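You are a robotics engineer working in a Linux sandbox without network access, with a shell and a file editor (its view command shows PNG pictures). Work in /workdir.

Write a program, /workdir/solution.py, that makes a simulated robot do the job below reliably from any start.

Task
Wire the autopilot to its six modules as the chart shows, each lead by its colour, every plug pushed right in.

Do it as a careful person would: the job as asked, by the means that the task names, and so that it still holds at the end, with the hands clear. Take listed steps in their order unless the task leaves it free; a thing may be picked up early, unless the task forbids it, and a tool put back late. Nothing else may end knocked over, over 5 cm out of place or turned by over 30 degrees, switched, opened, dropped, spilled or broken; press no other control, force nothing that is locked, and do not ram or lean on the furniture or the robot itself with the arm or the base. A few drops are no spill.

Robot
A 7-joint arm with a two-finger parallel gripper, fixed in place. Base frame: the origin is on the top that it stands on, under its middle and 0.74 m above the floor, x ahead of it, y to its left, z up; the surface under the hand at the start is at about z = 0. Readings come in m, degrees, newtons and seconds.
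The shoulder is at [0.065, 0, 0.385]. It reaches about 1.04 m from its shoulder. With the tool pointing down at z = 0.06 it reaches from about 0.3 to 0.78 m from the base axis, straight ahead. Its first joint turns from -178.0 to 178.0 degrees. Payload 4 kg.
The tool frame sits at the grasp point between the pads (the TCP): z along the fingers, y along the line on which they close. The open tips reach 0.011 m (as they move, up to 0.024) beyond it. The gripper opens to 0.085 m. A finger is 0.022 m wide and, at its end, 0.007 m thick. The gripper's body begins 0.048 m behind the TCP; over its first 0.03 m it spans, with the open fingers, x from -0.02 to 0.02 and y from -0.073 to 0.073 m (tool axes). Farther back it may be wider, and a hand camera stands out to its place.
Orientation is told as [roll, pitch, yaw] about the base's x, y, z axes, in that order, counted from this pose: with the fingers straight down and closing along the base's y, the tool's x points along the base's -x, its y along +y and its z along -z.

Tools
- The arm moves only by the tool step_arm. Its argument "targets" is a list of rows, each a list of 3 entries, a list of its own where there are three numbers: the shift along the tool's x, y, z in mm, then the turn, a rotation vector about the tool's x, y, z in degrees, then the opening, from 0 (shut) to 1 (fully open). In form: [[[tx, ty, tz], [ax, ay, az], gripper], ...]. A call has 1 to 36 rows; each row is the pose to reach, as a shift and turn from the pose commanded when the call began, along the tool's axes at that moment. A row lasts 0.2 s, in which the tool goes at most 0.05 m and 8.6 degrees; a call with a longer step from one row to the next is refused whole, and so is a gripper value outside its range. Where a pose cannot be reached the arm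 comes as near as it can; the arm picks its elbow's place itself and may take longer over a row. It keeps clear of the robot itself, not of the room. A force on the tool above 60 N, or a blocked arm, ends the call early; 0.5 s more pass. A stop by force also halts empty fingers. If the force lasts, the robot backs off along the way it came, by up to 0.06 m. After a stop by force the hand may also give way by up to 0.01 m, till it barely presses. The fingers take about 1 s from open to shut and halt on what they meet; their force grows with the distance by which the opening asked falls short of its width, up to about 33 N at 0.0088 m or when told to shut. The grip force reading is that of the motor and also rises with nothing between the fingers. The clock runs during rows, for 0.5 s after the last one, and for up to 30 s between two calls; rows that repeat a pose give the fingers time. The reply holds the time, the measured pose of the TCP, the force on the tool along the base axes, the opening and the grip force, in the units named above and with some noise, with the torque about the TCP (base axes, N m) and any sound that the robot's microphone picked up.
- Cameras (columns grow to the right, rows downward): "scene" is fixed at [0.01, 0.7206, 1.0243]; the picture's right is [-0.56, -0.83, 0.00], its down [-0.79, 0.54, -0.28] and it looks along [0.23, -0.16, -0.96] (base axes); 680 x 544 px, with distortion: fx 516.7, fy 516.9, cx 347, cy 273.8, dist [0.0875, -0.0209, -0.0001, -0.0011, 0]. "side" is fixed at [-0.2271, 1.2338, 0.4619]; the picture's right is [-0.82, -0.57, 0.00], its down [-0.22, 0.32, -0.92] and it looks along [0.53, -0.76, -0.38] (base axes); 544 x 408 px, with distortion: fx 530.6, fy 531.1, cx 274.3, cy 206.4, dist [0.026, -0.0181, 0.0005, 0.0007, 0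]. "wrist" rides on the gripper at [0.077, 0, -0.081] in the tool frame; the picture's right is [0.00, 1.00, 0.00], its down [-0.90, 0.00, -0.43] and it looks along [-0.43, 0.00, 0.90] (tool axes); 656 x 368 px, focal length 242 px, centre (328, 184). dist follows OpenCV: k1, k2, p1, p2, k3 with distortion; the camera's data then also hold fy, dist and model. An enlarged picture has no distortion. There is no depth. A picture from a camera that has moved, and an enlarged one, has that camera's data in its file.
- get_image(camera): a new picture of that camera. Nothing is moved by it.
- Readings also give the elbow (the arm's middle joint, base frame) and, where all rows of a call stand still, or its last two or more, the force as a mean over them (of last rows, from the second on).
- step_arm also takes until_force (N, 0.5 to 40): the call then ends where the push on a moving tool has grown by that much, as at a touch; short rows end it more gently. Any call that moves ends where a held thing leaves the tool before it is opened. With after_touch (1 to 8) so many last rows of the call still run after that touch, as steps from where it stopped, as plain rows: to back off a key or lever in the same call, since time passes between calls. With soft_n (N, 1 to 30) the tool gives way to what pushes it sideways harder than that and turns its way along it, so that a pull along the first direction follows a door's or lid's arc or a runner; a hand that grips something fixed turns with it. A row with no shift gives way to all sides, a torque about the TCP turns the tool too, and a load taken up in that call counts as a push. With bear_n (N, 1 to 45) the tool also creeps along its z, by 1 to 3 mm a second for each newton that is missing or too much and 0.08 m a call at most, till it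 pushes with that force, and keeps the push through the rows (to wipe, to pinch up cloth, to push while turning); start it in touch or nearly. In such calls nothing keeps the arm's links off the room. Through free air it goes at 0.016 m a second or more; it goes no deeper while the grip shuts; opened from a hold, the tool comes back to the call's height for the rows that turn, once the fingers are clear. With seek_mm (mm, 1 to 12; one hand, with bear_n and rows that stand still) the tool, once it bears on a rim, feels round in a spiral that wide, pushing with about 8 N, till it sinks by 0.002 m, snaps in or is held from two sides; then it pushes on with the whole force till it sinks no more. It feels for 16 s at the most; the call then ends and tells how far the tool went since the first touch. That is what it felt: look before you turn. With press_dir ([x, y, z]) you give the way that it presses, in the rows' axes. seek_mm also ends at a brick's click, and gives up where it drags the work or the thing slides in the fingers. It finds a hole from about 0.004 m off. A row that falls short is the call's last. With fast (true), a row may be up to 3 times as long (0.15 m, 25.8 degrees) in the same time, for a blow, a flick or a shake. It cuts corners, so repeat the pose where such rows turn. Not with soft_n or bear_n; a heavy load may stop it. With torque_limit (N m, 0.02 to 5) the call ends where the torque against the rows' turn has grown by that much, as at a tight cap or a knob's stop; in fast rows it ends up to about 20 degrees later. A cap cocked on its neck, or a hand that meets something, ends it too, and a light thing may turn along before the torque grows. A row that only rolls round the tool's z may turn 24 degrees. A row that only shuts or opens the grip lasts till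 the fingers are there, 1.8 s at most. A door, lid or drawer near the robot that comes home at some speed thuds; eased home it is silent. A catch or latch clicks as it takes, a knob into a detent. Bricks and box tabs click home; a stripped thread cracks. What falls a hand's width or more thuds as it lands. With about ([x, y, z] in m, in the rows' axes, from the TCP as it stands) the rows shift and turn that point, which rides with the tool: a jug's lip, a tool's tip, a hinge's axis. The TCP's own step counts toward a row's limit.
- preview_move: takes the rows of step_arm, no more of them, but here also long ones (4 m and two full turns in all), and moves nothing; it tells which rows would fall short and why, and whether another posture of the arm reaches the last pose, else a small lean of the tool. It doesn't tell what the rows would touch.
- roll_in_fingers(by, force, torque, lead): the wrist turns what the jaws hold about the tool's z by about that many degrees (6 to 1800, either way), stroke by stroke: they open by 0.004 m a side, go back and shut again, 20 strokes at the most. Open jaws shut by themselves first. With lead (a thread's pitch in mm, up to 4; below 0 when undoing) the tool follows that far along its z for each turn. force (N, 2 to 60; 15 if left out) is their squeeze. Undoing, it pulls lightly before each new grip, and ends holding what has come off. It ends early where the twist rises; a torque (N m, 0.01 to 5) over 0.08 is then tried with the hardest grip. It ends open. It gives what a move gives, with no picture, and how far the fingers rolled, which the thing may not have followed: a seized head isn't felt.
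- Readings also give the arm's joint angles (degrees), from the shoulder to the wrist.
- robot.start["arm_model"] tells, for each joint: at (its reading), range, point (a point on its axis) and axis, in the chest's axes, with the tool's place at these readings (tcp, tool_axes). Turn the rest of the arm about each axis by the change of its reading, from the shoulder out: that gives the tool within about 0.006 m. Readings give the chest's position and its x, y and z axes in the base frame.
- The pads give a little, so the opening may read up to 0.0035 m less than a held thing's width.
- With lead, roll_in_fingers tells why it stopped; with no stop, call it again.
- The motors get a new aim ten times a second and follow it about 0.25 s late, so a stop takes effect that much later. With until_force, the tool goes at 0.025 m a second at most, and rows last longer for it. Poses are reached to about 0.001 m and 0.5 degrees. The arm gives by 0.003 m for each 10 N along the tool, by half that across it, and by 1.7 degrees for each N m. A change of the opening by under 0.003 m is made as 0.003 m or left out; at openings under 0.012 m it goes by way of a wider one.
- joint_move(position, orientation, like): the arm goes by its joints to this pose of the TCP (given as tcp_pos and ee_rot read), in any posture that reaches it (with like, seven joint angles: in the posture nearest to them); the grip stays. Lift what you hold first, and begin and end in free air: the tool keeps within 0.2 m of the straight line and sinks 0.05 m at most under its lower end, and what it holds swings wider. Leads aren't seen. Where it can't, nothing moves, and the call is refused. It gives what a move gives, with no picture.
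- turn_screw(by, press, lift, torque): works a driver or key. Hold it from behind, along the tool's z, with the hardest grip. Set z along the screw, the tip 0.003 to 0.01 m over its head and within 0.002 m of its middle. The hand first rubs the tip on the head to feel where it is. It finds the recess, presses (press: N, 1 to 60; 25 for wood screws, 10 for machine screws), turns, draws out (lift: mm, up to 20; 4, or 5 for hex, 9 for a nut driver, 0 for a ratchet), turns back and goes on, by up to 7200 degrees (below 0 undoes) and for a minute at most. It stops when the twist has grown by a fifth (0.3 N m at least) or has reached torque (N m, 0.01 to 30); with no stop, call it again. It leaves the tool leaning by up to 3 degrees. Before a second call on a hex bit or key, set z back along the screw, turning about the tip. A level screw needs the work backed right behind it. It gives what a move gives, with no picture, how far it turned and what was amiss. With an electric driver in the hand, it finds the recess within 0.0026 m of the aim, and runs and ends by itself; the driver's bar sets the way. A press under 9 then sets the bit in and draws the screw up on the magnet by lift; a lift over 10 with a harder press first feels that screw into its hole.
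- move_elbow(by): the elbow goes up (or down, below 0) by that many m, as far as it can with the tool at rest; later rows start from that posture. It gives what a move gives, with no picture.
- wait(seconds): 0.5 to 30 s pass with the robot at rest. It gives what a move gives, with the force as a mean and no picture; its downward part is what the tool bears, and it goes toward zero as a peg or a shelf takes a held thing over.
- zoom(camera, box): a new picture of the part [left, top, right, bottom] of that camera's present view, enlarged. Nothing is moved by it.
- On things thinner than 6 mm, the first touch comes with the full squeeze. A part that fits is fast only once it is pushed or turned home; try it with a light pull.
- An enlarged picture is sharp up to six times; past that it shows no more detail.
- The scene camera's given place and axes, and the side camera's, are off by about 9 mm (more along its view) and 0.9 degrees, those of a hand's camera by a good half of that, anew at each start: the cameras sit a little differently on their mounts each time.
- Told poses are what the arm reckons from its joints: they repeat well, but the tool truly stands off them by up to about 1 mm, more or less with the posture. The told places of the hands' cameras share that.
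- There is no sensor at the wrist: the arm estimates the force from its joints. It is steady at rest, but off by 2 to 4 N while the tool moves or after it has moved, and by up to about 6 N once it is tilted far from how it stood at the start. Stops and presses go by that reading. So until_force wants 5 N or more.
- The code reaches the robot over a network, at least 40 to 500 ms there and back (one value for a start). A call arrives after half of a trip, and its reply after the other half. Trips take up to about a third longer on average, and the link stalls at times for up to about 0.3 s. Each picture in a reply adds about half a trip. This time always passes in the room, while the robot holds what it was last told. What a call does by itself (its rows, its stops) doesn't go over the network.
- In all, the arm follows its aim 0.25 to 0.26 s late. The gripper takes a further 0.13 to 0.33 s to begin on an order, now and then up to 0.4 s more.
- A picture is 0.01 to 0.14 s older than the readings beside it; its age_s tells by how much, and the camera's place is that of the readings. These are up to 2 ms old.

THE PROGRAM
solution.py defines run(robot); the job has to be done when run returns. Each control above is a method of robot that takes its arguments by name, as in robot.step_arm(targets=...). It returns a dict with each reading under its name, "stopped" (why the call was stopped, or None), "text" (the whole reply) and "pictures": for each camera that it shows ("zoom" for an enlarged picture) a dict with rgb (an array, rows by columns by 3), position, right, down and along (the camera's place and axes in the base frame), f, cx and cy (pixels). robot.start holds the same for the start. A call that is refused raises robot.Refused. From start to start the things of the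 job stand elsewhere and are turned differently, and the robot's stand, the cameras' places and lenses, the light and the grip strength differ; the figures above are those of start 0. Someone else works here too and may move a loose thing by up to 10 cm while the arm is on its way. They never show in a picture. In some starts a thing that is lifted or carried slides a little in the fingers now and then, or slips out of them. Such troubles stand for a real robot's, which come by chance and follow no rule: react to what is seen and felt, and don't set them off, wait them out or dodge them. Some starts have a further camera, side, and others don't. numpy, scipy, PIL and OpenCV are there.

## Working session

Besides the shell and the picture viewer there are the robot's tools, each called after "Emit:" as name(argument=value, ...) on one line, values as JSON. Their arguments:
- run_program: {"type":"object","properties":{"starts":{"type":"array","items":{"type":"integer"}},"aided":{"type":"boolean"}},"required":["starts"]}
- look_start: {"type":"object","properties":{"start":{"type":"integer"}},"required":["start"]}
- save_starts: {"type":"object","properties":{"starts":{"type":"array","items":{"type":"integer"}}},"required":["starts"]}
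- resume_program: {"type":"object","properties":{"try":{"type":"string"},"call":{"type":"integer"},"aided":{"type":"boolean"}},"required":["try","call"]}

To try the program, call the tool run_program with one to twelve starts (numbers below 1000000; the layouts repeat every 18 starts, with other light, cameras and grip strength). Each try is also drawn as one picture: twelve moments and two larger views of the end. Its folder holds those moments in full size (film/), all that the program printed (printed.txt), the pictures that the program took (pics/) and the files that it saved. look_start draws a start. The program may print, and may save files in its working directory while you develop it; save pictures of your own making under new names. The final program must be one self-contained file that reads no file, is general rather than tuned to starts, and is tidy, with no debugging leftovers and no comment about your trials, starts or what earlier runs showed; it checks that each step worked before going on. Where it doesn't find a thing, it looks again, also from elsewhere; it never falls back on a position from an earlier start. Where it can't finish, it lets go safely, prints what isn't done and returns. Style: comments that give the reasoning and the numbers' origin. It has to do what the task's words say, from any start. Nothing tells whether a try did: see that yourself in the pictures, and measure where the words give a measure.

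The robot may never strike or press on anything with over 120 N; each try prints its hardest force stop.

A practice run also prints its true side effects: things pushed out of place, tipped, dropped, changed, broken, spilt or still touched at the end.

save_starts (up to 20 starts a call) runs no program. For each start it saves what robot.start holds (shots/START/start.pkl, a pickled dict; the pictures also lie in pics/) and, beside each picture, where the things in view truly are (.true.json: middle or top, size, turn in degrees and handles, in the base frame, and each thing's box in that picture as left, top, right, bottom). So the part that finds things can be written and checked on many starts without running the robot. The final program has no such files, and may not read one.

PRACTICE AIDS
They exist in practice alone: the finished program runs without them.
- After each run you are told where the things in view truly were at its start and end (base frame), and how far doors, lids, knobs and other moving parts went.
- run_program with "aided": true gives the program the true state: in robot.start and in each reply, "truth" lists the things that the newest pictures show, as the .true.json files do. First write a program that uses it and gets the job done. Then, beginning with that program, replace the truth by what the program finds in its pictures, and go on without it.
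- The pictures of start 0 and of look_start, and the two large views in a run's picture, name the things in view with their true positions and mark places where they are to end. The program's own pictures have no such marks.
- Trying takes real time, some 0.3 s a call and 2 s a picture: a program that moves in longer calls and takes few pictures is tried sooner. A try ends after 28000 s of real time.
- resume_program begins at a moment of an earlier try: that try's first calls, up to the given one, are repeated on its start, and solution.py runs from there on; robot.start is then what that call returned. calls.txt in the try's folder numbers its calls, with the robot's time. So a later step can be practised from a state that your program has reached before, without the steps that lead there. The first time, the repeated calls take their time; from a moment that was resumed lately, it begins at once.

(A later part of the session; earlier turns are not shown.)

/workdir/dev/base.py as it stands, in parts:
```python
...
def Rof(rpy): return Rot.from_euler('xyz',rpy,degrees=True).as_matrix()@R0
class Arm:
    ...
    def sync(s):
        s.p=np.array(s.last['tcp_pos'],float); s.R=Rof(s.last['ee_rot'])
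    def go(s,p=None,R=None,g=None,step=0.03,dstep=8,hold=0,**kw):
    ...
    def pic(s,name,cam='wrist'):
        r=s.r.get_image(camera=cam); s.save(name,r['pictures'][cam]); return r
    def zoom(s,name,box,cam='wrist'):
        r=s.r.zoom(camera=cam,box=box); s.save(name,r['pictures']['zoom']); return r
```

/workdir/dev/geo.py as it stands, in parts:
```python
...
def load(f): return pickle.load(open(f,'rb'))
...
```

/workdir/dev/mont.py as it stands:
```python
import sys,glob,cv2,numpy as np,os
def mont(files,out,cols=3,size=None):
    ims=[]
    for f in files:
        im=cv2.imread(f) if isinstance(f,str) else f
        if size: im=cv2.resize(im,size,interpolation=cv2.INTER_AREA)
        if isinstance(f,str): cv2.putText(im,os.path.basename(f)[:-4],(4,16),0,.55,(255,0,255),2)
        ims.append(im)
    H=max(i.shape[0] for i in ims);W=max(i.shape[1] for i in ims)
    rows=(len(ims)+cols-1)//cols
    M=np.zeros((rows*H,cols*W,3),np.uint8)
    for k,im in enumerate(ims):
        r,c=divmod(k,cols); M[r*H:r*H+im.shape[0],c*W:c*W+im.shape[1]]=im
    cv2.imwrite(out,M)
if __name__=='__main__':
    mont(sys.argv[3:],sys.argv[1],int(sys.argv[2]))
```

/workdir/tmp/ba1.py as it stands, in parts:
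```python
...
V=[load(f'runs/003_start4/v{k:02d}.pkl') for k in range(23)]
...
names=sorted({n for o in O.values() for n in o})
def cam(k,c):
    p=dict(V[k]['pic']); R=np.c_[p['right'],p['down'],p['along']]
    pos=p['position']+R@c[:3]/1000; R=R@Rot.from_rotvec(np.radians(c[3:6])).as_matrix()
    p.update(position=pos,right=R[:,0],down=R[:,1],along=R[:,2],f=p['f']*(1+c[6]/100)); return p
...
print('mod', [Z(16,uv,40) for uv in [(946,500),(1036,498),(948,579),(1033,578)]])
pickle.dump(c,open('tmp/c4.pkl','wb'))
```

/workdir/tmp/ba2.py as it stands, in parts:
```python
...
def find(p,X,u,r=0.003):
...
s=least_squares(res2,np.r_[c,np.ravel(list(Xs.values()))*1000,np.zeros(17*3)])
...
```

```bash
cd /workdir; cat > dev/e3.py <<'EOF'
def run(robot):
    a=Arm(robot)
    O=np.array([0.3,0.4,0])
    def P(x,y,z): return O+np.array([x,y,z])/1000
    a.go([0.3,0.2,0.35],Rof([0,0,0]))
    a.go(P(80,240,100),g=0.35)
    a.go(P(80,240,45),hold=3)
    a.go(P(80,240,20),until_force=5,step=0.002); print(a.last['text'])
    a.go(P(80,240,60))
    a.go(P(112,215.4,60),hold=2)
    a.go(P(112,215.4,34.5),hold=2,step=0.01)
    a.zoom('g0',[273,190,383,252])
    a.go(g=0); print(a.last['text'])
    a.zoom('g1',[273,190,383,252])
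    a.go(P(100,215,100))
    a.zoom('g2',[273,190,383,252])
    a.pic('g3','side')
    a.go(P(0,215,200))
    a.pic('g4','side')
    a.go(P(-60,215,280))
    a.pic('g5','side')
    a.pic('g5w')
    a.go(P(-100,15,280))
    a.pic('g6','side')
    a.go(P(-90,15,240),step=0.01)
    a.pic('g7','side')
    a.go(P(-20,15,160),step=0.015)
    a.pic('g8','side')
    a.go(P(55,15,51.4),step=0.015,hold=2)
    a.pic('g9','side')
    a.zoom('g10',[273,200,383,262])
    a.go(P(63,15,51.4),step=0.004,hold=3)
    a.zoom('g11',[273,200,383,262])
    for x in np.arange(64,78,1.):
        a.go(P(x,15,51.4),hold=2); print(a.last['text'].split('chest axes')[1][55:])
        if abs(a.last['contact_force'][0])>22: break
    a.zoom('g12',[273,200,383,262])
    a.go(g=0.24)
    a.go(a.p+[0,0,0.05])
    a.zoom('g13',[273,170,383,232])
    a.go(P(-50,15,150))
    a.pic('g14'); a.pic('g15','scene'); a.pic('g16','side')
EOF
cat dev/base.py dev/e3.py > solution.py
```

```text
(no output)
```

Emit:
run_program(starts=[4], aided=true)

```text
start 4: the program ran to its end; ended at 59 s after 51 calls; force stops 0; side effects: none; picture: runs/004_start4/film.png
truly, at the start (base frame, m): red signal lead middle [0.3, 0.72, 0.011]; red plug middle [0.419, 0.72, 0.014], turned 90.0 degrees; red plug middle [0.18, 0.72, 0.014], turned 90.0 degrees; yellow signal lead middle [0.3, 0.185, 0.011]; yellow plug middle [0.419, 0.185, 0.014], turned 90.0 degrees; yellow plug middle [0.18, 0.185, 0.014], turned 90.0 degrees; blue signal lead middle [0.3, 0.615, 0.011]; blue plug middle [0.419, 0.615, 0.014], turned 90.0 degrees; blue plug middle [0.18, 0.615, 0.014], turned 90.0 degrees; green signal lead middle [0.3, 0.08, 0.011]; green plug middle [0.419, 0.08, 0.014], turned 90.0 degrees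; green plug middle [0.18, 0.08, 0.014], turned 90.0 degrees; white signal lead middle [0.3, 0.133, 0.011]; white plug middle [0.419, 0.133, 0.014], turned 90.0 degrees; white plug middle [0.18, 0.133, 0.014], turned 90.0 degrees; purple signal lead middle [0.3, 0.667, 0.011]
truly, at the end (base frame, m): red signal lead middle [0.3, 0.72, 0.011]; red plug middle [0.419, 0.72, 0.014], turned 90.0 degrees; red plug middle [0.18, 0.72, 0.014], turned 90.0 degrees; yellow signal lead middle [0.3, 0.185, 0.011]; yellow plug middle [0.42, 0.185, 0.014], turned 90.0 degrees; yellow plug middle [0.181, 0.185, 0.014], turned 90.0 degrees; blue signal lead middle [0.256, 0.415, 0.021]; blue plug middle [0.376, 0.415, 0.03], turned 90.0 degrees; blue plug middle [0.136, 0.414, 0.008], turned 90.0 degrees; green signal lead middle [0.3, 0.08, 0.011]; green plug middle [0.42, 0.08, 0.014], turned 90.0 degrees; green plug middle [0.181, 0.08, 0.014], turned 90.0 degrees; white signal lead middle [0.3, 0.133, 0.011]; white plug middle [0.42, 0.133, 0.014], turned 90.0 degrees; white plug middle [0.181, 0.133, 0.014], turned 90.0 degrees; purple signal lead middle [0.3, 0.667, 0.011]
.0, -0.1, 0.0] F [-1.8, -1.6, -2.3] w 0.0139 43.1 q [37.2, 59.5, -27.8, 91.5, 39.6, 39.2, 95.2] None []

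go [0.366  0.415  0.0514] -> [0.3659, 0.415, 0.0507] [0.0, 0.0, 0.0] F [-2.8, -1.6, -2.1] w 0.0139 42.4 q [37.1, 59.6, -27.9, 91.3, 39.5, 39.4, 95.3] None []

go [0.367  0.415  0.0514] -> [0.3666, 0.4148, 0.0504] [0.0, 0.0, 0.0] F [-4.3, -0.3, -2.1] w 0.0139 42.4 q [37.0, 59.6, -27.9, 91.2, 39.5, 39.4, 95.5] None []

go [0.368  0.415  0.0514] -> [0.3669, 0.4146, 0.0504] [0.0, 0.0, 0.0] F [-4.5, -0.2, -1.9] w 0.0139 42.6 q [36.9, 59.6, -28.0, 91.2, 39.5, 39.5, 95.6] None []

go [0.369  0.415  0.0514] -> [0.3672, 0.4145, 0.0506] [-0.1, 0.1, 0.1] F [-5.4, -0.8, -1.6] w 0.0139 42.8 q [36.8, 59.7, -28.1, 91.0, 39.4, 39.7, 95.8] None []

go [0.37   0.415  0.0514] -> [0.3675, 0.4146, 0.0506] [-0.2, 0.2, 0.1] F [-6.5, -1.3, -0.7] w 0.0139 42.5 q [36.8, 59.8, -28.2, 90.8, 39.3, 39.9, 96.0] None []

go [0.371  0.415  0.0514] -> [0.3677, 0.4146, 0.0506] [-0.1, 0.2, 0.1] F [-7.0, -0.2, -0.9] w 0.0139 43.2 q [36.6, 59.8, -28.2, 90.8, 39.4, 39.9, 96.1] None []

go [0.372  0.415  0.0514] -> [0.3679, 0.4146, 0.0506] [-0.2, 0.3, 0.1] F [-8.4, -1.0, -0.6] w 0.0139 43.2 q [36.6, 59.9, -28.3, 90.7, 39.3, 40.1, 96.2] None []

go [0.373  0.415  0.0514] -> [0.3683, 0.4148, 0.0506] [-0.2, 0.4, 0.1] F [-9.3, -1.9, 0.2] w 0.0139 42.5 q [36.6, 59.9, -28.4, 90.5, 39.2, 40.3, 96.3] None []

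go [0.374  0.415  0.0514] -> [0.3683, 0.4148, 0.0507] [-0.2, 0.4, 0.2] F [-9.9, -1.1, 0.1] w 0.0139 43.6 q [36.5, 59.9, -28.5, 90.5, 39.2, 40.3, 96.4] None []

go [0.375  0.415  0.0514] -> [0.3696, 0.4148, 0.0508] [-0.2, 0.4, 0.2] F [-10.5, -1.1, 0.1] w 0.0139 42.9 q [36.4, 60.0, -28.5, 90.3, 39.2, 40.4, 96.6] None []

go [0.376  0.415  0.0514] -> [0.3699, 0.4149, 0.0509] [-0.2, 0.5, 0.2] F [-11.0, -1.4, 1.6] w 0.0139 42.7 q [36.3, 60.1, -28.6, 90.1, 39.1, 40.6, 96.7] None []

go [0.377  0.415  0.0514] -> [0.37, 0.4149, 0.0506] [-0.1, 0.6, 0.3] F [-11.7, -0.3, 1.3] w 0.0139 42.4 q [36.2, 60.1, -28.7, 90.2, 39.1, 40.5, 96.9] None []

go [0.377  0.415  0.0514] -> [0.3701, 0.415, 0.0507] [-0.1, 0.6, 0.3] F [-0.5, -0.5, -1.1] w 0.0207 0.1 q [36.2, 60.1, -28.7, 90.1, 39.1, 40.5, 96.9] None []
go [0.377  0.415  0.1014] -> [0.3774, 0.4144, 0.101] [0.2, 0.1, -0.2] F [-0.2, 0.4, -2.1] w 0.0207 0.0 q [34.2, 55.2, -31.5, 89.8, 36.8, 45.5, 98.7] None []
go [0.25  0.415 0.15 ] -> [0.2502, 0.4148, 0.1498] [0.1, 0.0, -0.2] F [0.7, -1.2, -2.4] w 0.0207 0.0 q [43.9, 44.6, -33.2, 102.8, 34.3, 42.9, 84.4] None []
```

```bash
cd /workdir; D=$(ls -d runs/* | tail -1); cut -c1-220 $D/printed.txt; cd $D/pics;  python3 /workdir/dev/mont.py /workdir/tmp/a.png 3 $(ls *.png | grep -v ^000)
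```

```text
go [0.3  0.2  0.35] -> [0.2992, 0.2001, 0.3503] [-0.1, -0.3, 0.1] F [0.7, -0.5, -0.2] w 0.0852 0.1 q [-4.0, 8.1, -48.8, 111.9, 7.2, 62.8, 132.2] None []
go [0.38 0.64 0.1 ] -> [0.3798, 0.6398, 0.1006] [0.0, -0.1, 0.0] F [1.8, -0.9, -0.3] w 0.0299 0.0 q [57.7, 79.1, -31.9, 25.8, 32.1, 78.9, 108.6] None []
go [0.38  0.64  0.045] -> [0.3803, 0.6394, 0.0455] [-0.1, -0.1, -0.1] F [1.0, -1.2, -1.0] w 0.0299 0.0 q [57.8, 83.5, -31.1, 25.8, 32.3, 74.5, 108.6] None []
go [0.38 0.64 0.02] -> [0.3799, 0.64, 0.0329] [0.0, -0.1, -0.1] F [1.2, -1.1, 1.7] w 0.0299 0.1 q [58.0, 84.7, -30.9, 25.1, 32.2, 73.8, 108.8] stopped in row 9: the force on the tool changed by as much as was asked; the 
time_s: 11.3
tcp_pos: [0.3799, 0.64, 0.0329]
ee_rot: [0.0, -0.1, -0.1]
contact_force: [1.2, -1.1, 1.7]
wrist_torque: [0.26, 0.31, -0.17]
grip_width: 0.0299
finger_force: 0.1
joint angles: [58.0, 84.7, -30.9, 25.1, 32.2, 73.8, 108.8]
elbow: [0.2871, 0.352, 0.4271]
joints allow a turn about the tool's z of: [290.0, -70.0]
chest position: [-0.0001, -0.0, 0.3847]
chest axes: [[1.0, 0.0, 0.0], [0.0, 1.0, 0.0], [0.0, 0.0, 1.0]]
stopped in row 9: the force on the tool changed by as much as was asked; the commanded pose now lies on the row's line, as far along as the tool got
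time_s: 11.3
tcp_pos: [0.3799, 0.64, 0.0329]
ee_rot: [0.0, -0.1, -0.1]
contact_force: [1.2, -1.1, 1.7]
wrist_torque: [0.26, 0.31, -0.17]
grip_width: 0.0299
finger_force: 0.1
joint angles: [58.0, 84.7, -30.9, 25.1, 32.2, 73.8, 108.8]
elbow: [0.2871, 0.352, 0.4271]
joints allow a turn about the tool's z of: [290.0, -70.0]
chest position: [-0.0001, -0.0, 0.3847]
chest axes: [[1.0, 0.0, 0.0], [0.0, 1.0, 0.0], [0.0, 0.0, 1.0]]
stopped in row 9: the force on the tool changed by as much as was asked; the commanded pose now lies on the row's line, as far along as the tool got
go [0.38 0.64 0.06] -> [0.3799, 0.6398, 0.059] [0.0, -0.1, -0.1] F [0.1, -1.5, -0.7] w 0.0299 0.0 q [57.9, 82.4, -31.0, 25.8, 31.9, 75.5, 108.7] None []
go [0.412  0.6154 0.06  ] -> [0.4119, 0.6157, 0.0587] [0.0, -0.1, 0.0] F [1.5, -1.3, 1.4] w 0.0299 0.0 q [53.8, 80.8, -30.9, 30.1, 32.0, 73.3, 110.6] None []
go [0.412  0.6154 0.0345] -> [0.4122, 0.6148, 0.0331] [-0.1, -0.1, -0.1] F [0.0, -0.3, -1.4] w 0.0299 0.0 q [53.9, 83.0, -30.5, 29.7, 32.1, 71.5, 110.7] None []
go [0.412  0.6154 0.0345] -> [0.4123, 0.6153, 0.0336] [0.0, -0.1, -0.1] F [1.3, -0.5, -0.9] w 0.0139 42.9 q [53.9, 83.0, -30.5, 29.5, 32.1, 71.6, 110.7] None []
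time_s: 17.7
tcp_pos: [0.4123, 0.6153, 0.0336]
ee_rot: [0.0, -0.1, -0.1]
contact_force: [1.3, -0.5, -0.9]
mean force: [0.57, -0.55, -1.09]
wrist_torque: [-0.04, 0.05, 0.04]
grip_width: 0.0139
finger_force: 42.9
joint angles: [53.9, 83.0, -30.5, 29.5, 32.1, 71.6, 110.7]
elbow: [0.3109, 0.3339, 0.439]
joints allow a turn about the tool's z of: [300.0, -70.0]
chest position: [-0.0001, -0.0, 0.3847]
chest axes: [[1.0, 0.0, 0.0], [0.0, 1.0, 0.0], [0.0, 0.0, 1.0]]
go [0.4   0.615 0.1  ] -> [0.4, 0.6146, 0.0986] [-0.1, -0.1, 0.0] F [-0.9, 0.4, -1.3] w 0.0139 42.6 q [53.8, 76.2, -30.8, 33.6, 31.2, 74.7, 109.0] None []
go [0.3   0.615 0.2  ] -> [0.3005, 0.6143, 0.1985] [-0.1, -0.2, -0.1] F [-0.9, -1.6, -0.4] w 0.0139 42.7 q [58.0, 62.5, -31.9, 47.7, 29.1, 75.8, 98.1] None []
go [0.24  0.615 0.28 ] -> [0.2408, 0.6143, 0.2791] [0.0, -0.1, -0.1] F [1.6, -0.8, -2.1] w 0.0139 42.9 q [62.4, 55.5, -33.0, 47.5, 27.0, 82.7, 93.7] None []
go [0.2   0.415 0.28 ] -> [0.2006, 0.4139, 0.2793] [0.1, -0.1, 0.0] F [0.6, -1.5, 0.2] w 0.0139 43.0 q [44.0, 30.9, -40.5, 98.4, 23.1, 59.1, 87.4] None []
go [0.21  0.415 0.24 ] -> [0.2108, 0.4147, 0.2394] [0.0, -0.1, 0.0] F [-1.7, -0.5, -2.0] w 0.0139 42.6 q [44.6, 34.7, -38.4, 100.8, 26.1, 53.7, 86.1] None []
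go [0.28  0.415 0.16 ] -> [0.2808, 0.4145, 0.1593] [0.0, -0.1, 0.0] F [1.9, -0.2, -1.3] w 0.0139 42.6 q [40.9, 44.8, -33.3, 99.6, 32.8, 45.7, 89.8] None []
go [0.355  0.415  0.0514] -> [0.3558, 0.4144, 0.0508] [0.0, -0.1, 0.0] F [0.0, 1.5, -1.6] w 0.0139 42.1 q [38.0, 59.0, -27.4, 92.8, 39.7, 38.4, 93.9] None []
go [0.363  0.415  0.0514] -> [0.3632, 0.4146, 0.0508] [0.0, -0.1, 0.0] F [-0.6, -0.6, -2.0] w 0.0139 42.6 q [37.3, 59.4, -27.7, 91.7, 39.6, 39.1, 95.0] None []
go [0.364  0.415  0.0514] -> [0.3643, 0.4151, 0.0508] [0.0, -0.1, 0.0] F [0.3, -0.6, -1.2] w 0.0139 42.6 q [37.3, 59.4, -27.8, 91.5, 39.6, 39.2, 95.1] None []

go [0.365  0.415  0.0514] -> [0.3654, 0.4146, 0.0507] [0.0, -0.1, 0.0] F [-1.8, -1.6, -2.3] w 0.0139 43.1 q [37.2, 59.5, -27.8, 91.5, 39.6, 39.2, 95.2] None []

go [0.366  0.415  0.0514] -> [0.3659, 0.415, 0.0507] [0.0, 0.0, 0.0] F [-2.8, -1.6, -2.1] w 0.0139 42.4 q [37.1, 59.6, -27.9, 91.3, 39.5, 39.4, 95.3] None []

go [0.367  0.415  0.0514] -> [0.3666, 0.4148, 0.0504] [0.0, 0.0, 0.0] F [-4.3, -0.3, -2.1] w 0.0139 42.4 q [37.0, 59.6, -27.9, 91.2, 39.5, 39.4, 95.5] None []

go [0.368  0.415  0.0514] -> [0.3669, 0.4146, 0.0504] [0.0, 0.0, 0.0] F [-4.5, -0.2, -1.9] w 0.0139 42.6 q [36.9, 59.6, -28.0, 91.2, 39.5, 39.5, 95.6] None []

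go [0.369  0.415  0.0514] -> [0.3672, 0.4145, 0.0506] [-0.1, 0.1, 0.1] F [-5.4, -0.8, -1.6] w 0.0139 42.8 q [36.8, 59.7, -28.1, 91.0, 39.4, 39.7, 95.8] None []

go [0.37   0.415  0.0514] -> [0.3675, 0.4146, 0.0506] [-0.2, 0.2, 0.1] F [-6.5, -1.3, -0.7] w 0.0139 42.5 q [36.8, 59.8, -28.2, 90.8, 39.3, 39.9, 96.0] None []

go [0.371  0.415  0.0514] -> [0.3677, 0.4146, 0.0506] [-0.1, 0.2, 0.1] F [-7.0, -0.2, -0.9] w 0.0139 43.2 q [36.6, 59.8, -28.2, 90.8, 39.4, 39.9, 96.1] None []

go [0.372  0.415  0.0514] -> [0.3679, 0.4146, 0.0506] [-0.2, 0.3, 0.1] F [-8.4, -1.0, -0.6] w 0.0139 43.2 q [36.6, 59.9, -28.3, 90.7, 39.3, 40.1, 96.2] None []

go [0.373  0.415  0.0514] -> [0.3683, 0.4148, 0.0506] [-0.2, 0.4, 0.1] F [-9.3, -1.9, 0.2] w 0.0139 42.5 q [36.6, 59.9, -28.4, 90.5, 39.2, 40.3, 96.3] None []

go [0.374  0.415  0.0514] -> [0.3683, 0.4148, 0.0507] [-0.2, 0.4, 0.2] F [-9.9, -1.1, 0.1] w 0.0139 43.6 q [36.5, 59.9, -28.5, 90.5, 39.2, 40.3, 96.4] None []

go [0.375  0.415  0.0514] -> [0.3696, 0.4148, 0.0508] [-0.2, 0.4, 0.2] F [-10.5, -1.1, 0.1] w 0.0139 42.9 q [36.4, 60.0, -28.5, 90.3, 39.2, 40.4, 96.6] None []

go [0.376  0.415  0.0514] -> [0.3699, 0.4149, 0.0509] [-0.2, 0.5, 0.2] F [-11.0, -1.4, 1.6] w 0.0139 42.7 q [36.3, 60.1, -28.6, 90.1, 39.1, 40.6, 96.7] None []

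go [0.377  0.415  0.0514] -> [0.37, 0.4149, 0.0506] [-0.1, 0.6, 0.3] F [-11.7, -0.3, 1.3] w 0.0139 42.4 q [36.2, 60.1, -28.7, 90.2, 39.1, 40.5, 96.9] None []

go [0.377  0.415  0.0514] -> [0.3701, 0.415, 0.0507] [-0.1, 0.6, 0.3] F [-0.5, -0.5, -1.1] w 0.0207 0.1 q [36.2, 60.1, -28.7, 90.1, 39.1, 40.5, 96.9] None []
go [0.377  0.415  0.1014] -> [0.3774, 0.4144, 0.101] [0.2, 0.1, -0.2] F [-0.2, 0.4, -2.1] w 0.0207 0.0 q [34.2, 55.2, -31.5, 89.8, 36.8, 45.5, 98.7] None []
go [0.25  0.415 0.15 ] -> [0.2502, 0.4148, 0.1498] [0.1, 0.0, -0.2] F [0.7, -1.2, -2.4] w 0.0207 0.0 q [43.9, 44.6, -33.2, 102.8, 34.3, 42.9, 84.4] None []
```

View /workdir/tmp/a.png

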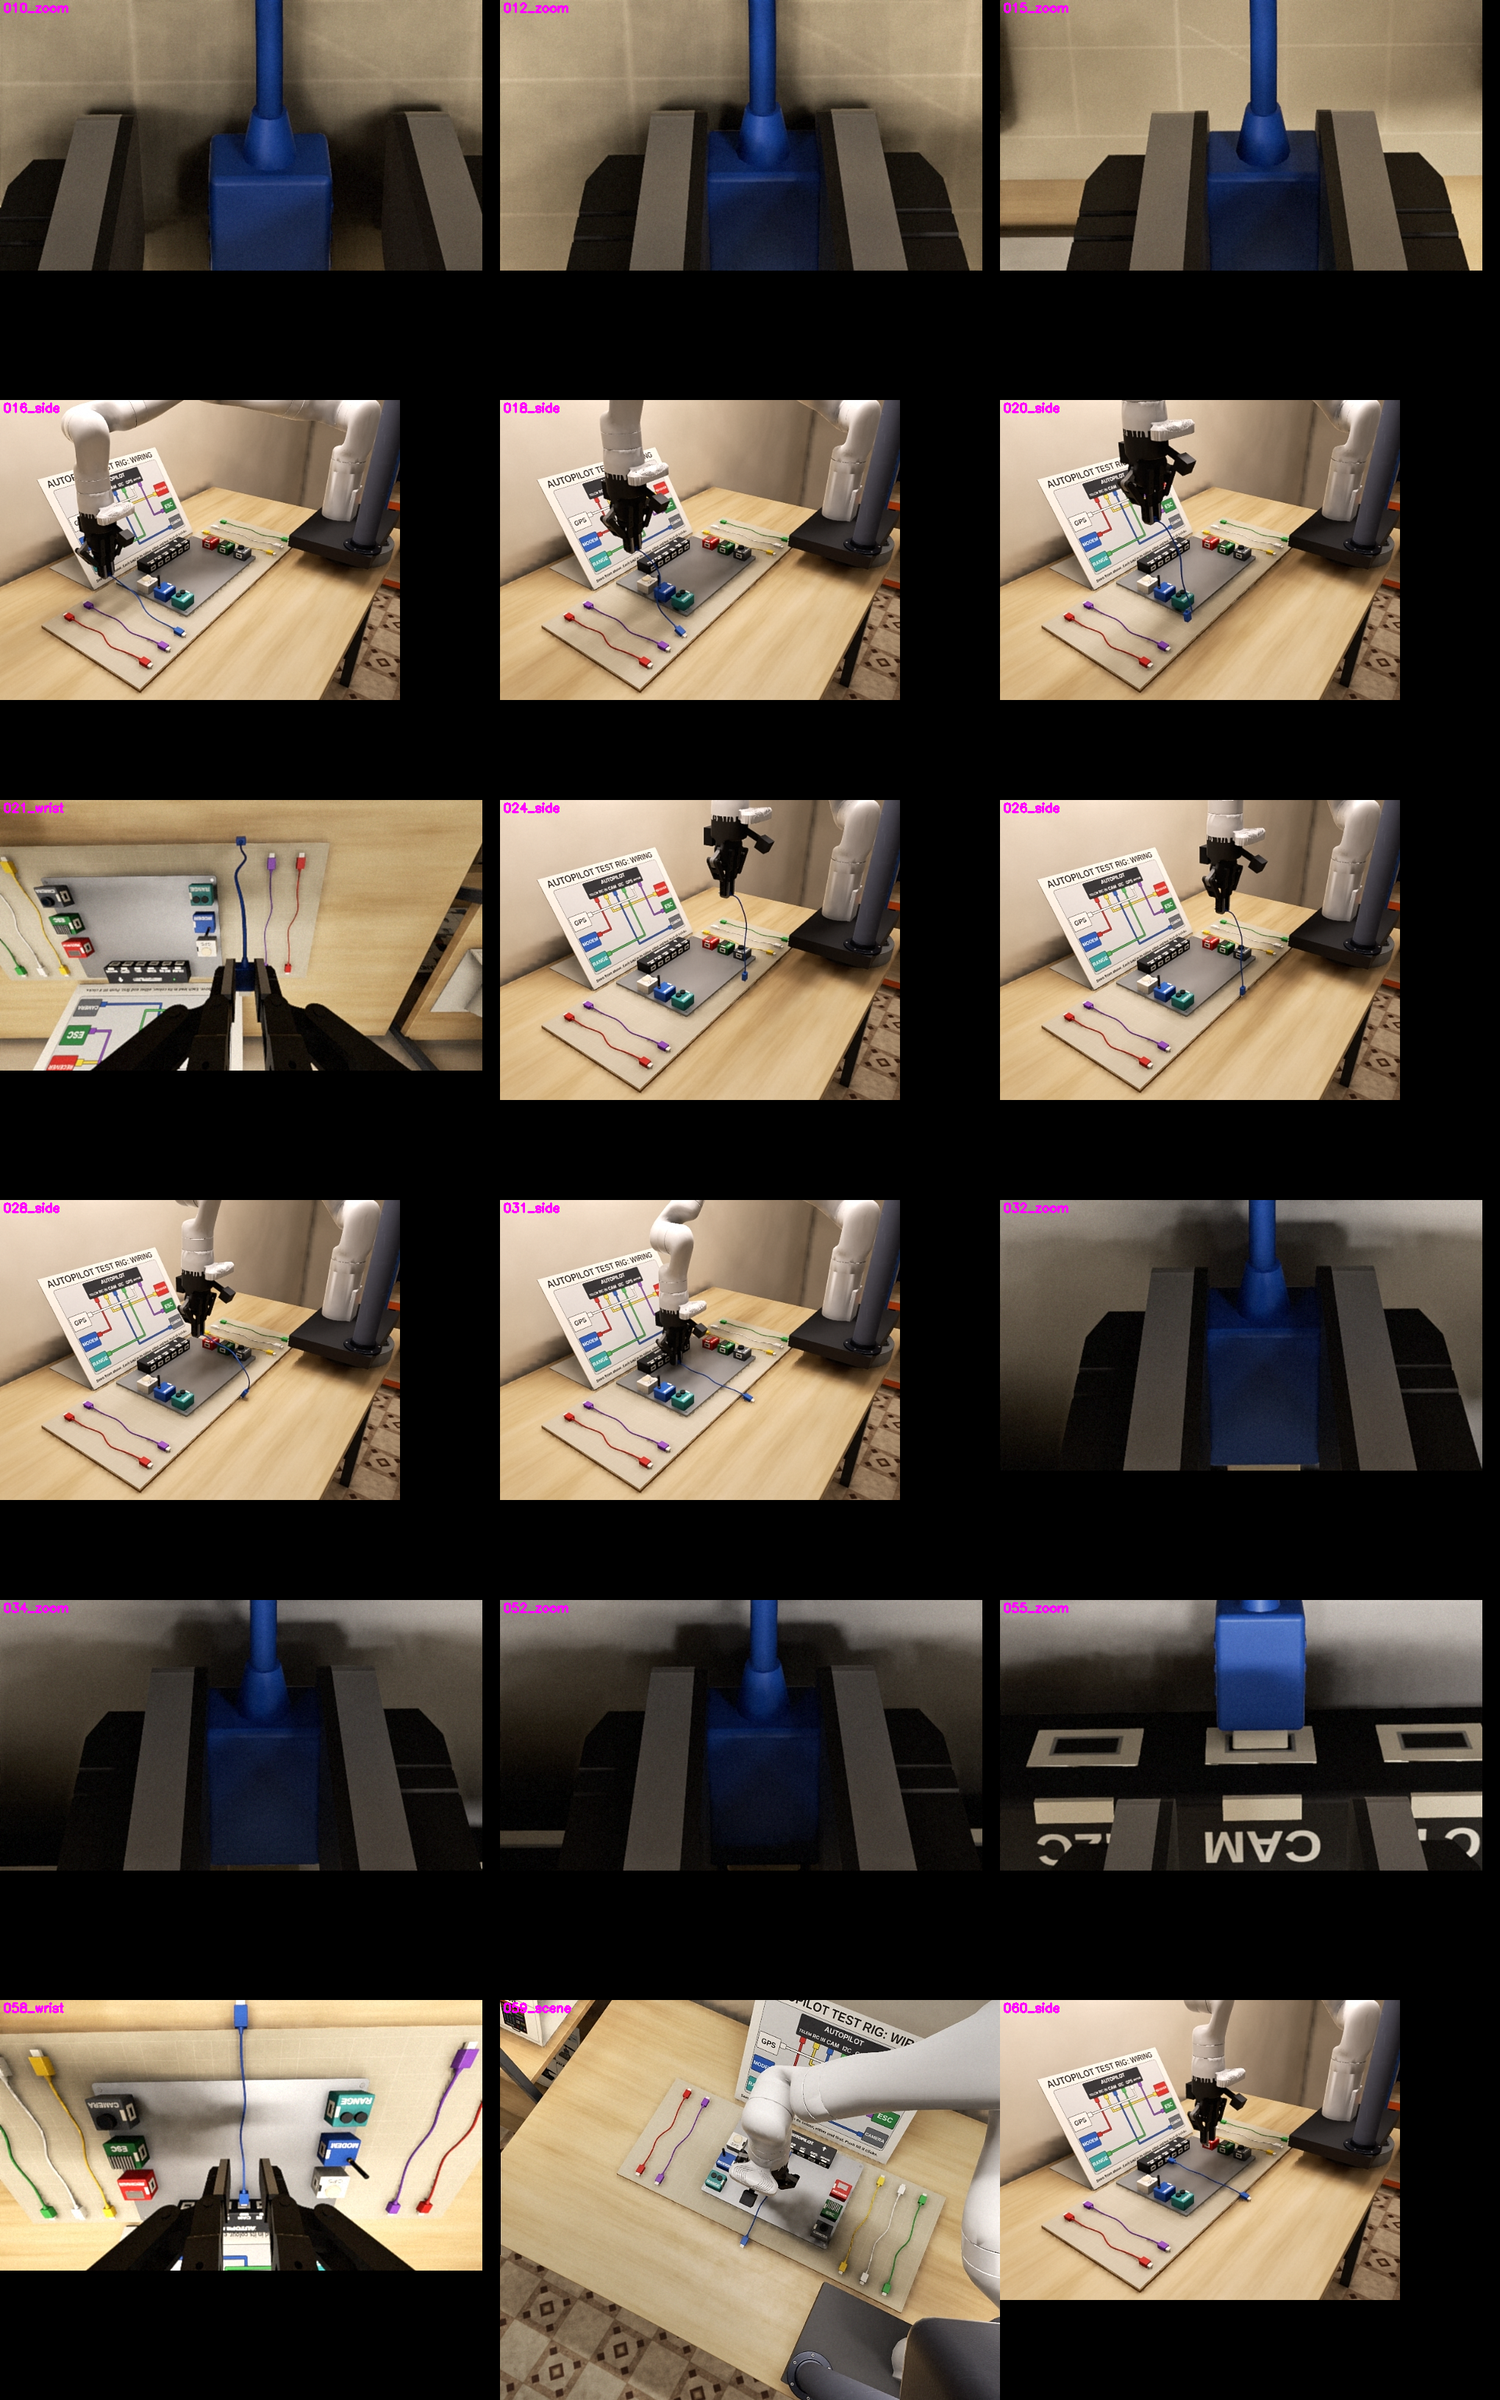

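```bash
cd /workdir; sed -n 24,32p runs/004_start4/calls.txt; cat > dev/e4.py <<'EOF'
def short(t): return ' | '.join(l for l in t.split('\n') if not l.startswith(('chest','elbow','joint','finger')))
def run(robot):
    a=Arm(robot)
    O=np.array([0.3,0.4,0])
    def P(x,y,z): return O+np.array([x,y,z])/1000
    a.p=P(63,15,51.4); a.R=Rof([0,0,0]); a.g=0
    for n in (8,12,16,20,24,28):
        r=robot.step_arm(targets=[[[0,0,0],[0,0,0],0]]*10,bear_n=n,press_dir=[-1,0,0]); print(n,short(r['text']),[k for k in r])
        if 'click' in r['text']: break
    a.last=r; a.sync()
    a.go(g=0.24); print(short(a.last['text']))
    a.go(hold=3); print(short(a.last['text']))
    a.go(a.p+[0,0,0.05])
    a.zoom('g13',[273,170,383,232])
    a.go(a.p+[0.03,0,0.02])
    a.zoom('g14',[273,140,383,202])
EOF
cat dev/base.py dev/e4.py > solution.py
```

```text
24 30.2 s get_image
25 33.1 s step_arm
26 33.2 s get_image
27 33.4 s zoom
28 35.3 s step_arm
29 35.4 s zoom
30 36.7 s step_arm
31 38.0 s step_arm
32 39.2 s step_arm
```

Emit:
resume_program(try="runs/004_start4", call=29)

```text
start 4: the program ran to its end; ended at 57 s after 12 calls; force stops 0; side effects: none; picture: runs/005_start4/film.png
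truly, at the start (base frame, m): red signal lead middle [0.3, 0.72, 0.011]; red plug middle [0.419, 0.72, 0.014], turned 90.0 degrees; red plug middle [0.18, 0.72, 0.014], turned 90.0 degrees; yellow signal lead middle [0.3, 0.185, 0.011]; yellow plug middle [0.419, 0.185, 0.014], turned 90.0 degrees; yellow plug middle [0.18, 0.185, 0.014], turned 90.0 degrees; blue signal lead middle [0.3, 0.615, 0.011]; blue plug middle [0.419, 0.615, 0.014], turned 90.0 degrees; blue plug middle [0.18, 0.615, 0.014], turned 90.0 degrees; green signal lead middle [0.3, 0.08, 0.011]; green plug middle [0.419, 0.08, 0.014], turned 90.0 degrees; green plug middle [0.18, 0.08, 0.014], turned 90.0 degrees; white signal lead middle [0.3, 0.133, 0.011]; white plug middle [0.419, 0.133, 0.014], turned 90.0 degrees; white plug middle [0.18, 0.133, 0.014], turned 90.0 degrees; purple signal lead middle [0.3, 0.667, 0.011]
truly, at the end (base frame, m): red signal lead middle [0.3, 0.72, 0.011]; red plug middle [0.42, 0.72, 0.014], turned 90.0 degrees; red plug middle [0.18, 0.72, 0.014], turned 90.0 degrees; yellow signal lead middle [0.3, 0.185, 0.011]; yellow plug middle [0.42, 0.185, 0.014], turned 90.0 degrees; yellow plug middle [0.181, 0.185, 0.014], turned 90.0 degrees; blue signal lead middle [0.265, 0.413, 0.021]; blue plug middle [0.384, 0.414, 0.031], turned 90.0 degrees; blue plug middle [0.145, 0.412, 0.013], turned 89.0 degrees; green signal lead middle [0.3, 0.08, 0.011]; green plug middle [0.42, 0.08, 0.014], turned 90.0 degrees; green plug middle [0.181, 0.08, 0.014], turned 90.0 degrees; white signal lead middle [0.3, 0.133, 0.011]; white plug middle [0.42, 0.133, 0.014], turned 90.0 degrees; white plug middle [0.181, 0.133, 0.014], turned 90.0 degrees; purple signal lead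 middle [0.3, 0.667, 0.011]
elbow', "joints allow a turn about the tool's z of", 'chest position', 'chest axes', 'heard', 'pictures']
20 time_s: 46.0 | tcp_pos: [0.3739, 0.4153, 0.0508] | ee_rot: [-0.4, 1.0, 0.6] | contact_force: [-20.0, -2.5, 4.7] | mean force: [-19.59, -2.31, 4.47] | wrist_torque: [-0.08, 0.06, -0.13] | grip_width: 0.0139 ['stopped', 'text', 'time_s', 'tcp_pos', 'ee_rot', 'contact_force', 'mean force', 'wrist_torque', 'grip_width', 'finger_force', 'joint angles', 'elbow', "joints allow a turn about the tool's z of", 'chest position', 'chest axes', 'pictures']
24 time_s: 48.7 | tcp_pos: [0.3742, 0.4153, 0.0508] | ee_rot: [-0.4, 1.3, 0.8] | contact_force: [-23.3, -1.9, 5.3] | mean force: [-23.43, -2.44, 5.56] | wrist_torque: [-0.08, 0.08, -0.1] | grip_width: 0.0139 ['stopped', 'text', 'time_s', 'tcp_pos', 'ee_rot', 'contact_force', 'mean force', 'wrist_torque', 'grip_width', 'finger_force', 'joint angles', 'elbow', "joints allow a turn about the tool's z of", 'chest position', 'chest axes', 'pictures']
28 time_s: 51.3 | tcp_pos: [0.3747, 0.4152, 0.051] | ee_rot: [-0.6, 1.6, 1.0] | contact_force: [-28.6, -4.8, 7.8] | mean force: [-27.39, -3.95, 7.17] | wrist_torque: [-0.11, 0.13, -0.1] | grip_width: 0.0139 ['stopped', 'text', 'time_s', 'tcp_pos', 'ee_rot', 'contact_force', 'mean force', 'wrist_torque', 'grip_width', 'finger_force', 'joint angles', 'elbow', "joints allow a turn about the tool's z of", 'chest position', 'chest axes', 'pictures']
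go [0.3747 0.4152 0.051 ] -> [0.3748, 0.4152, 0.0511] [-0.5, 1.6, 0.9] F [-1.2, 0.9, -0.6] w 0.0207 0.0 q [35.1, 61.0, -29.9, 88.3, 38.5, 42.7, 99.3] None []
time_s: 53.0 | tcp_pos: [0.3748, 0.4152, 0.0511] | ee_rot: [-0.5, 1.6, 0.9] | contact_force: [-1.2, 0.9, -0.6] | mean force: [-1.75, 0.63, -0.5] | wrist_torque: [-0.13, -0.14, -0.18] | grip_width: 0.0207
go [0.3747 0.4152 0.051 ] -> [0.3747, 0.4152, 0.0511] [-0.6, 1.6, 0.9] F [-1.2, 0.9, -0.5] w 0.0207 0.0 q [35.2, 61.0, -29.9, 88.3, 38.5, 42.7, 99.3] None []
time_s: 54.4 | tcp_pos: [0.3747, 0.4152, 0.0511] | ee_rot: [-0.6, 1.6, 0.9] | contact_force: [-1.2, 0.9, -0.5] | mean force: [-1.26, 0.85, -0.57] | wrist_torque: [-0.14, -0.14, -0.17] | grip_width: 0.0207
go [0.3747 0.4152 0.101 ] -> [0.3931, 0.4142, 0.1011] [0.2, 0.2, -0.1] F [-0.3, -0.8, -2.0] w 0.0207 0.0 q [32.9, 56.2, -32.0, 87.6, 36.6, 47.0, 101.0] None []
go [0.4047 0.4152 0.121 ] -> [0.4221, 0.4133, 0.1218] [0.2, 0.3, -0.1] F [0.8, -0.9, -0.9] w 0.0207 0.0 q [30.4, 56.1, -33.6, 82.9, 35.3, 51.8, 105.5] None []
```

```bash
cd /workdir; D=$(ls -d runs/* | tail -1); cd $D/pics;  python3 /workdir/dev/mont.py /workdir/tmp/a.png 2 $(ls *zoom.png | tail -2)
```

```text
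(no output)
```

View /workdir/tmp/a.png

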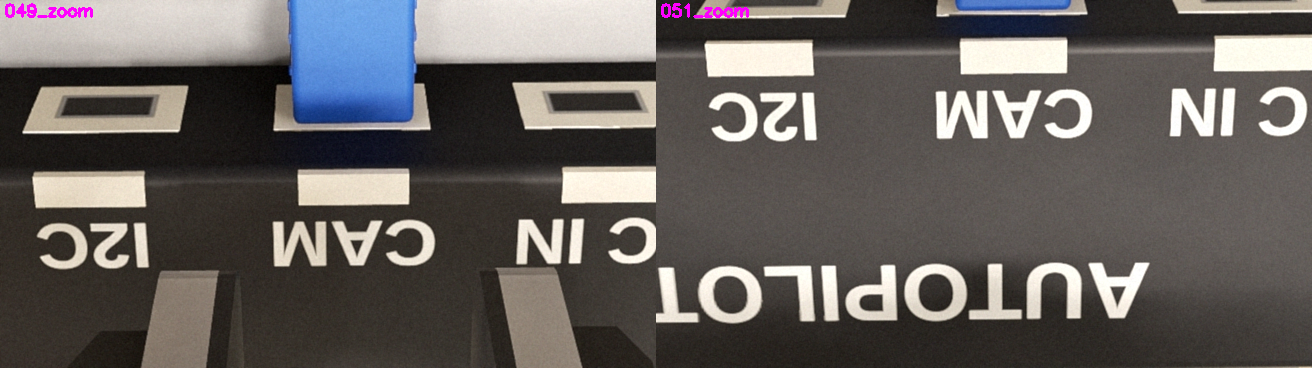

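```bash
cd /workdir; cut -c1-330 runs/005_start4/printed.txt | head -4
```

```text
8 time_s: 38.1 | tcp_pos: [0.3679, 0.4152, 0.0508] | ee_rot: [-0.1, 0.4, 0.2] | contact_force: [-7.9, -0.9, 0.7] | mean force: [-6.15, -1.3, 0.21] | wrist_torque: [0.3, 0.03, -0.14] | grip_width: 0.0139 ['stopped', 'text', 'time_s', 'tcp_pos', 'ee_rot', 'contact_force', 'mean force', 'wrist_torque', 'grip_width', 'finger_force',
12 time_s: 40.8 | tcp_pos: [0.3699, 0.4151, 0.0508] | ee_rot: [-0.1, 0.6, 0.3] | contact_force: [-11.3, -1.6, 2.0] | mean force: [-11.05, -1.74, 1.59] | wrist_torque: [0.34, 0.06, -0.14] | grip_width: 0.0139 ['stopped', 'text', 'time_s', 'tcp_pos', 'ee_rot', 'contact_force', 'mean force', 'wrist_torque', 'grip_width', 'finger_fo
16 time_s: 43.4 | tcp_pos: [0.3737, 0.4153, 0.0508] | ee_rot: [-0.2, 0.8, 0.5] | contact_force: [-15.7, -1.4, 3.1] | mean force: [-14.08, -1.36, 2.72] | wrist_torque: [-0.06, 0.02, -0.14] | grip_width: 0.0139 | heard: snap ['stopped', 'text', 'time_s', 'tcp_pos', 'ee_rot', 'contact_force', 'mean force', 'wrist_torque', 'grip_wid
20 time_s: 46.0 | tcp_pos: [0.3739, 0.4153, 0.0508] | ee_rot: [-0.4, 1.0, 0.6] | contact_force: [-20.0, -2.5, 4.7] | mean force: [-19.59, -2.31, 4.47] | wrist_torque: [-0.08, 0.06, -0.13] | grip_width: 0.0139 ['stopped', 'text', 'time_s', 'tcp_pos', 'ee_rot', 'contact_force', 'mean force', 'wrist_torque', 'grip_width', 'finger_f
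```

```bash
cd /workdir; cat > tmp/chk.py <<'EOF'
exec(open('tmp/ba2.py').read().replace('print(','(lambda *a,**k:0)('))
c=s.x[:7]; pickle.dump(c,open('tmp/c4.pkl','wb'))
for run in ('004','005'):
    V.append(load(f'runs/{run}_start4/g13.pkl')); k=len(V)-1; p=cam(k,c)
    for n in ('A1','A3'):
        X=s.x[7:43].reshape(-1,3)[names.index(n)]/1000
        uv,sc=find(p,X,np.array([0,1,0]),r=0.012)
        print(run,n,sc,onz(p,*uv,X[2])*1000-X*1000)
EOF
python3 tmp/chk.py
```

```text
[-2.27  0.67 -1.72  0.42 -0.13  0.57  0.04] 0.3383898895976376
A0 [87.29 73.23 30.92]
A1 [87.2  44.36 30.77]
A2 [87.44 15.11 30.66]
A3 [ 87.19 -13.77  30.78]
A4 [ 87.45 -43.02  30.61]
A5 [ 87.31 -72.02  30.67]
CAM [ -64.7  -117.16   30.73]
ESC [  -9.96 -116.65   30.93]
GPS [ 45.28 118.74  30.83]
MOD [ -9.93 118.31  31.16]
RAN [-64.87 119.17  29.96]
REC [  44.51 -116.48   31.44]
tA0 [89.49 72.85 46.7 ]
tA1 [88.71 43.78 47.11]
tA2 [88.33 15.12 47.43]
tA3 [ 89.53 -13.84  46.4 ]
tA4 [ 89.41 -42.93  46.63]
tA5 [ 89.38 -71.94  46.88]
tCAM [ -65.15 -120.4    41.95]
tESC [ -10.19 -119.33   43.19]
tGPS [ 45.14 120.26  43.15]
tMOD [ -9.59 120.57  43.09]
tRAN [-64.67 121.02  42.41]
tREC [  45.01 -119.66   42.73]
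0 [ 0.01 -0.02] [0.25 0.57]
1 [-0.04  0.18] [0.35 0.15]
2 [ 0.17 -0.13] [0.2 0.1]
3 [-0.15  0.06] [0.15 0.11]
4 [0.01 0.12] [0.25 0.03]
5 [ 0.08 -0.04] [0.1  0.06]
6 [-0.17  0.09] [0.13 0.32]
7 [ 0.07 -0.4 ] [0.62 0.17]
8 [-0.15 -0.13] [0.26 0.3 ]
9 [ 0.21 -0.17] [0.43 0.29]
10 [-0.15 -0.06] [0.35 0.35]
11 [0.31 0.39] [0.71 0.35]
12 [-0.07 -0.09] [0.36 0.37]
13 [-0.06 -0.02] [0.56 0.18]
14 [0.05 0.12] [0.28 0.11]
15 [-0.14 -0.08] [0.13 0.11]
16 [0.14 0.08] [0.15 0.1 ]
004 A1 0.92374873 [ 0.05 -0.52  0.  ]
004 A3 0.99247295 [0.09 0.09 0.  ]
005 A1 0.69376487 [ 3.3  -0.75  0.  ]
005 A3 0.9713526 [ 3.1  -0.31  0.  ]
```

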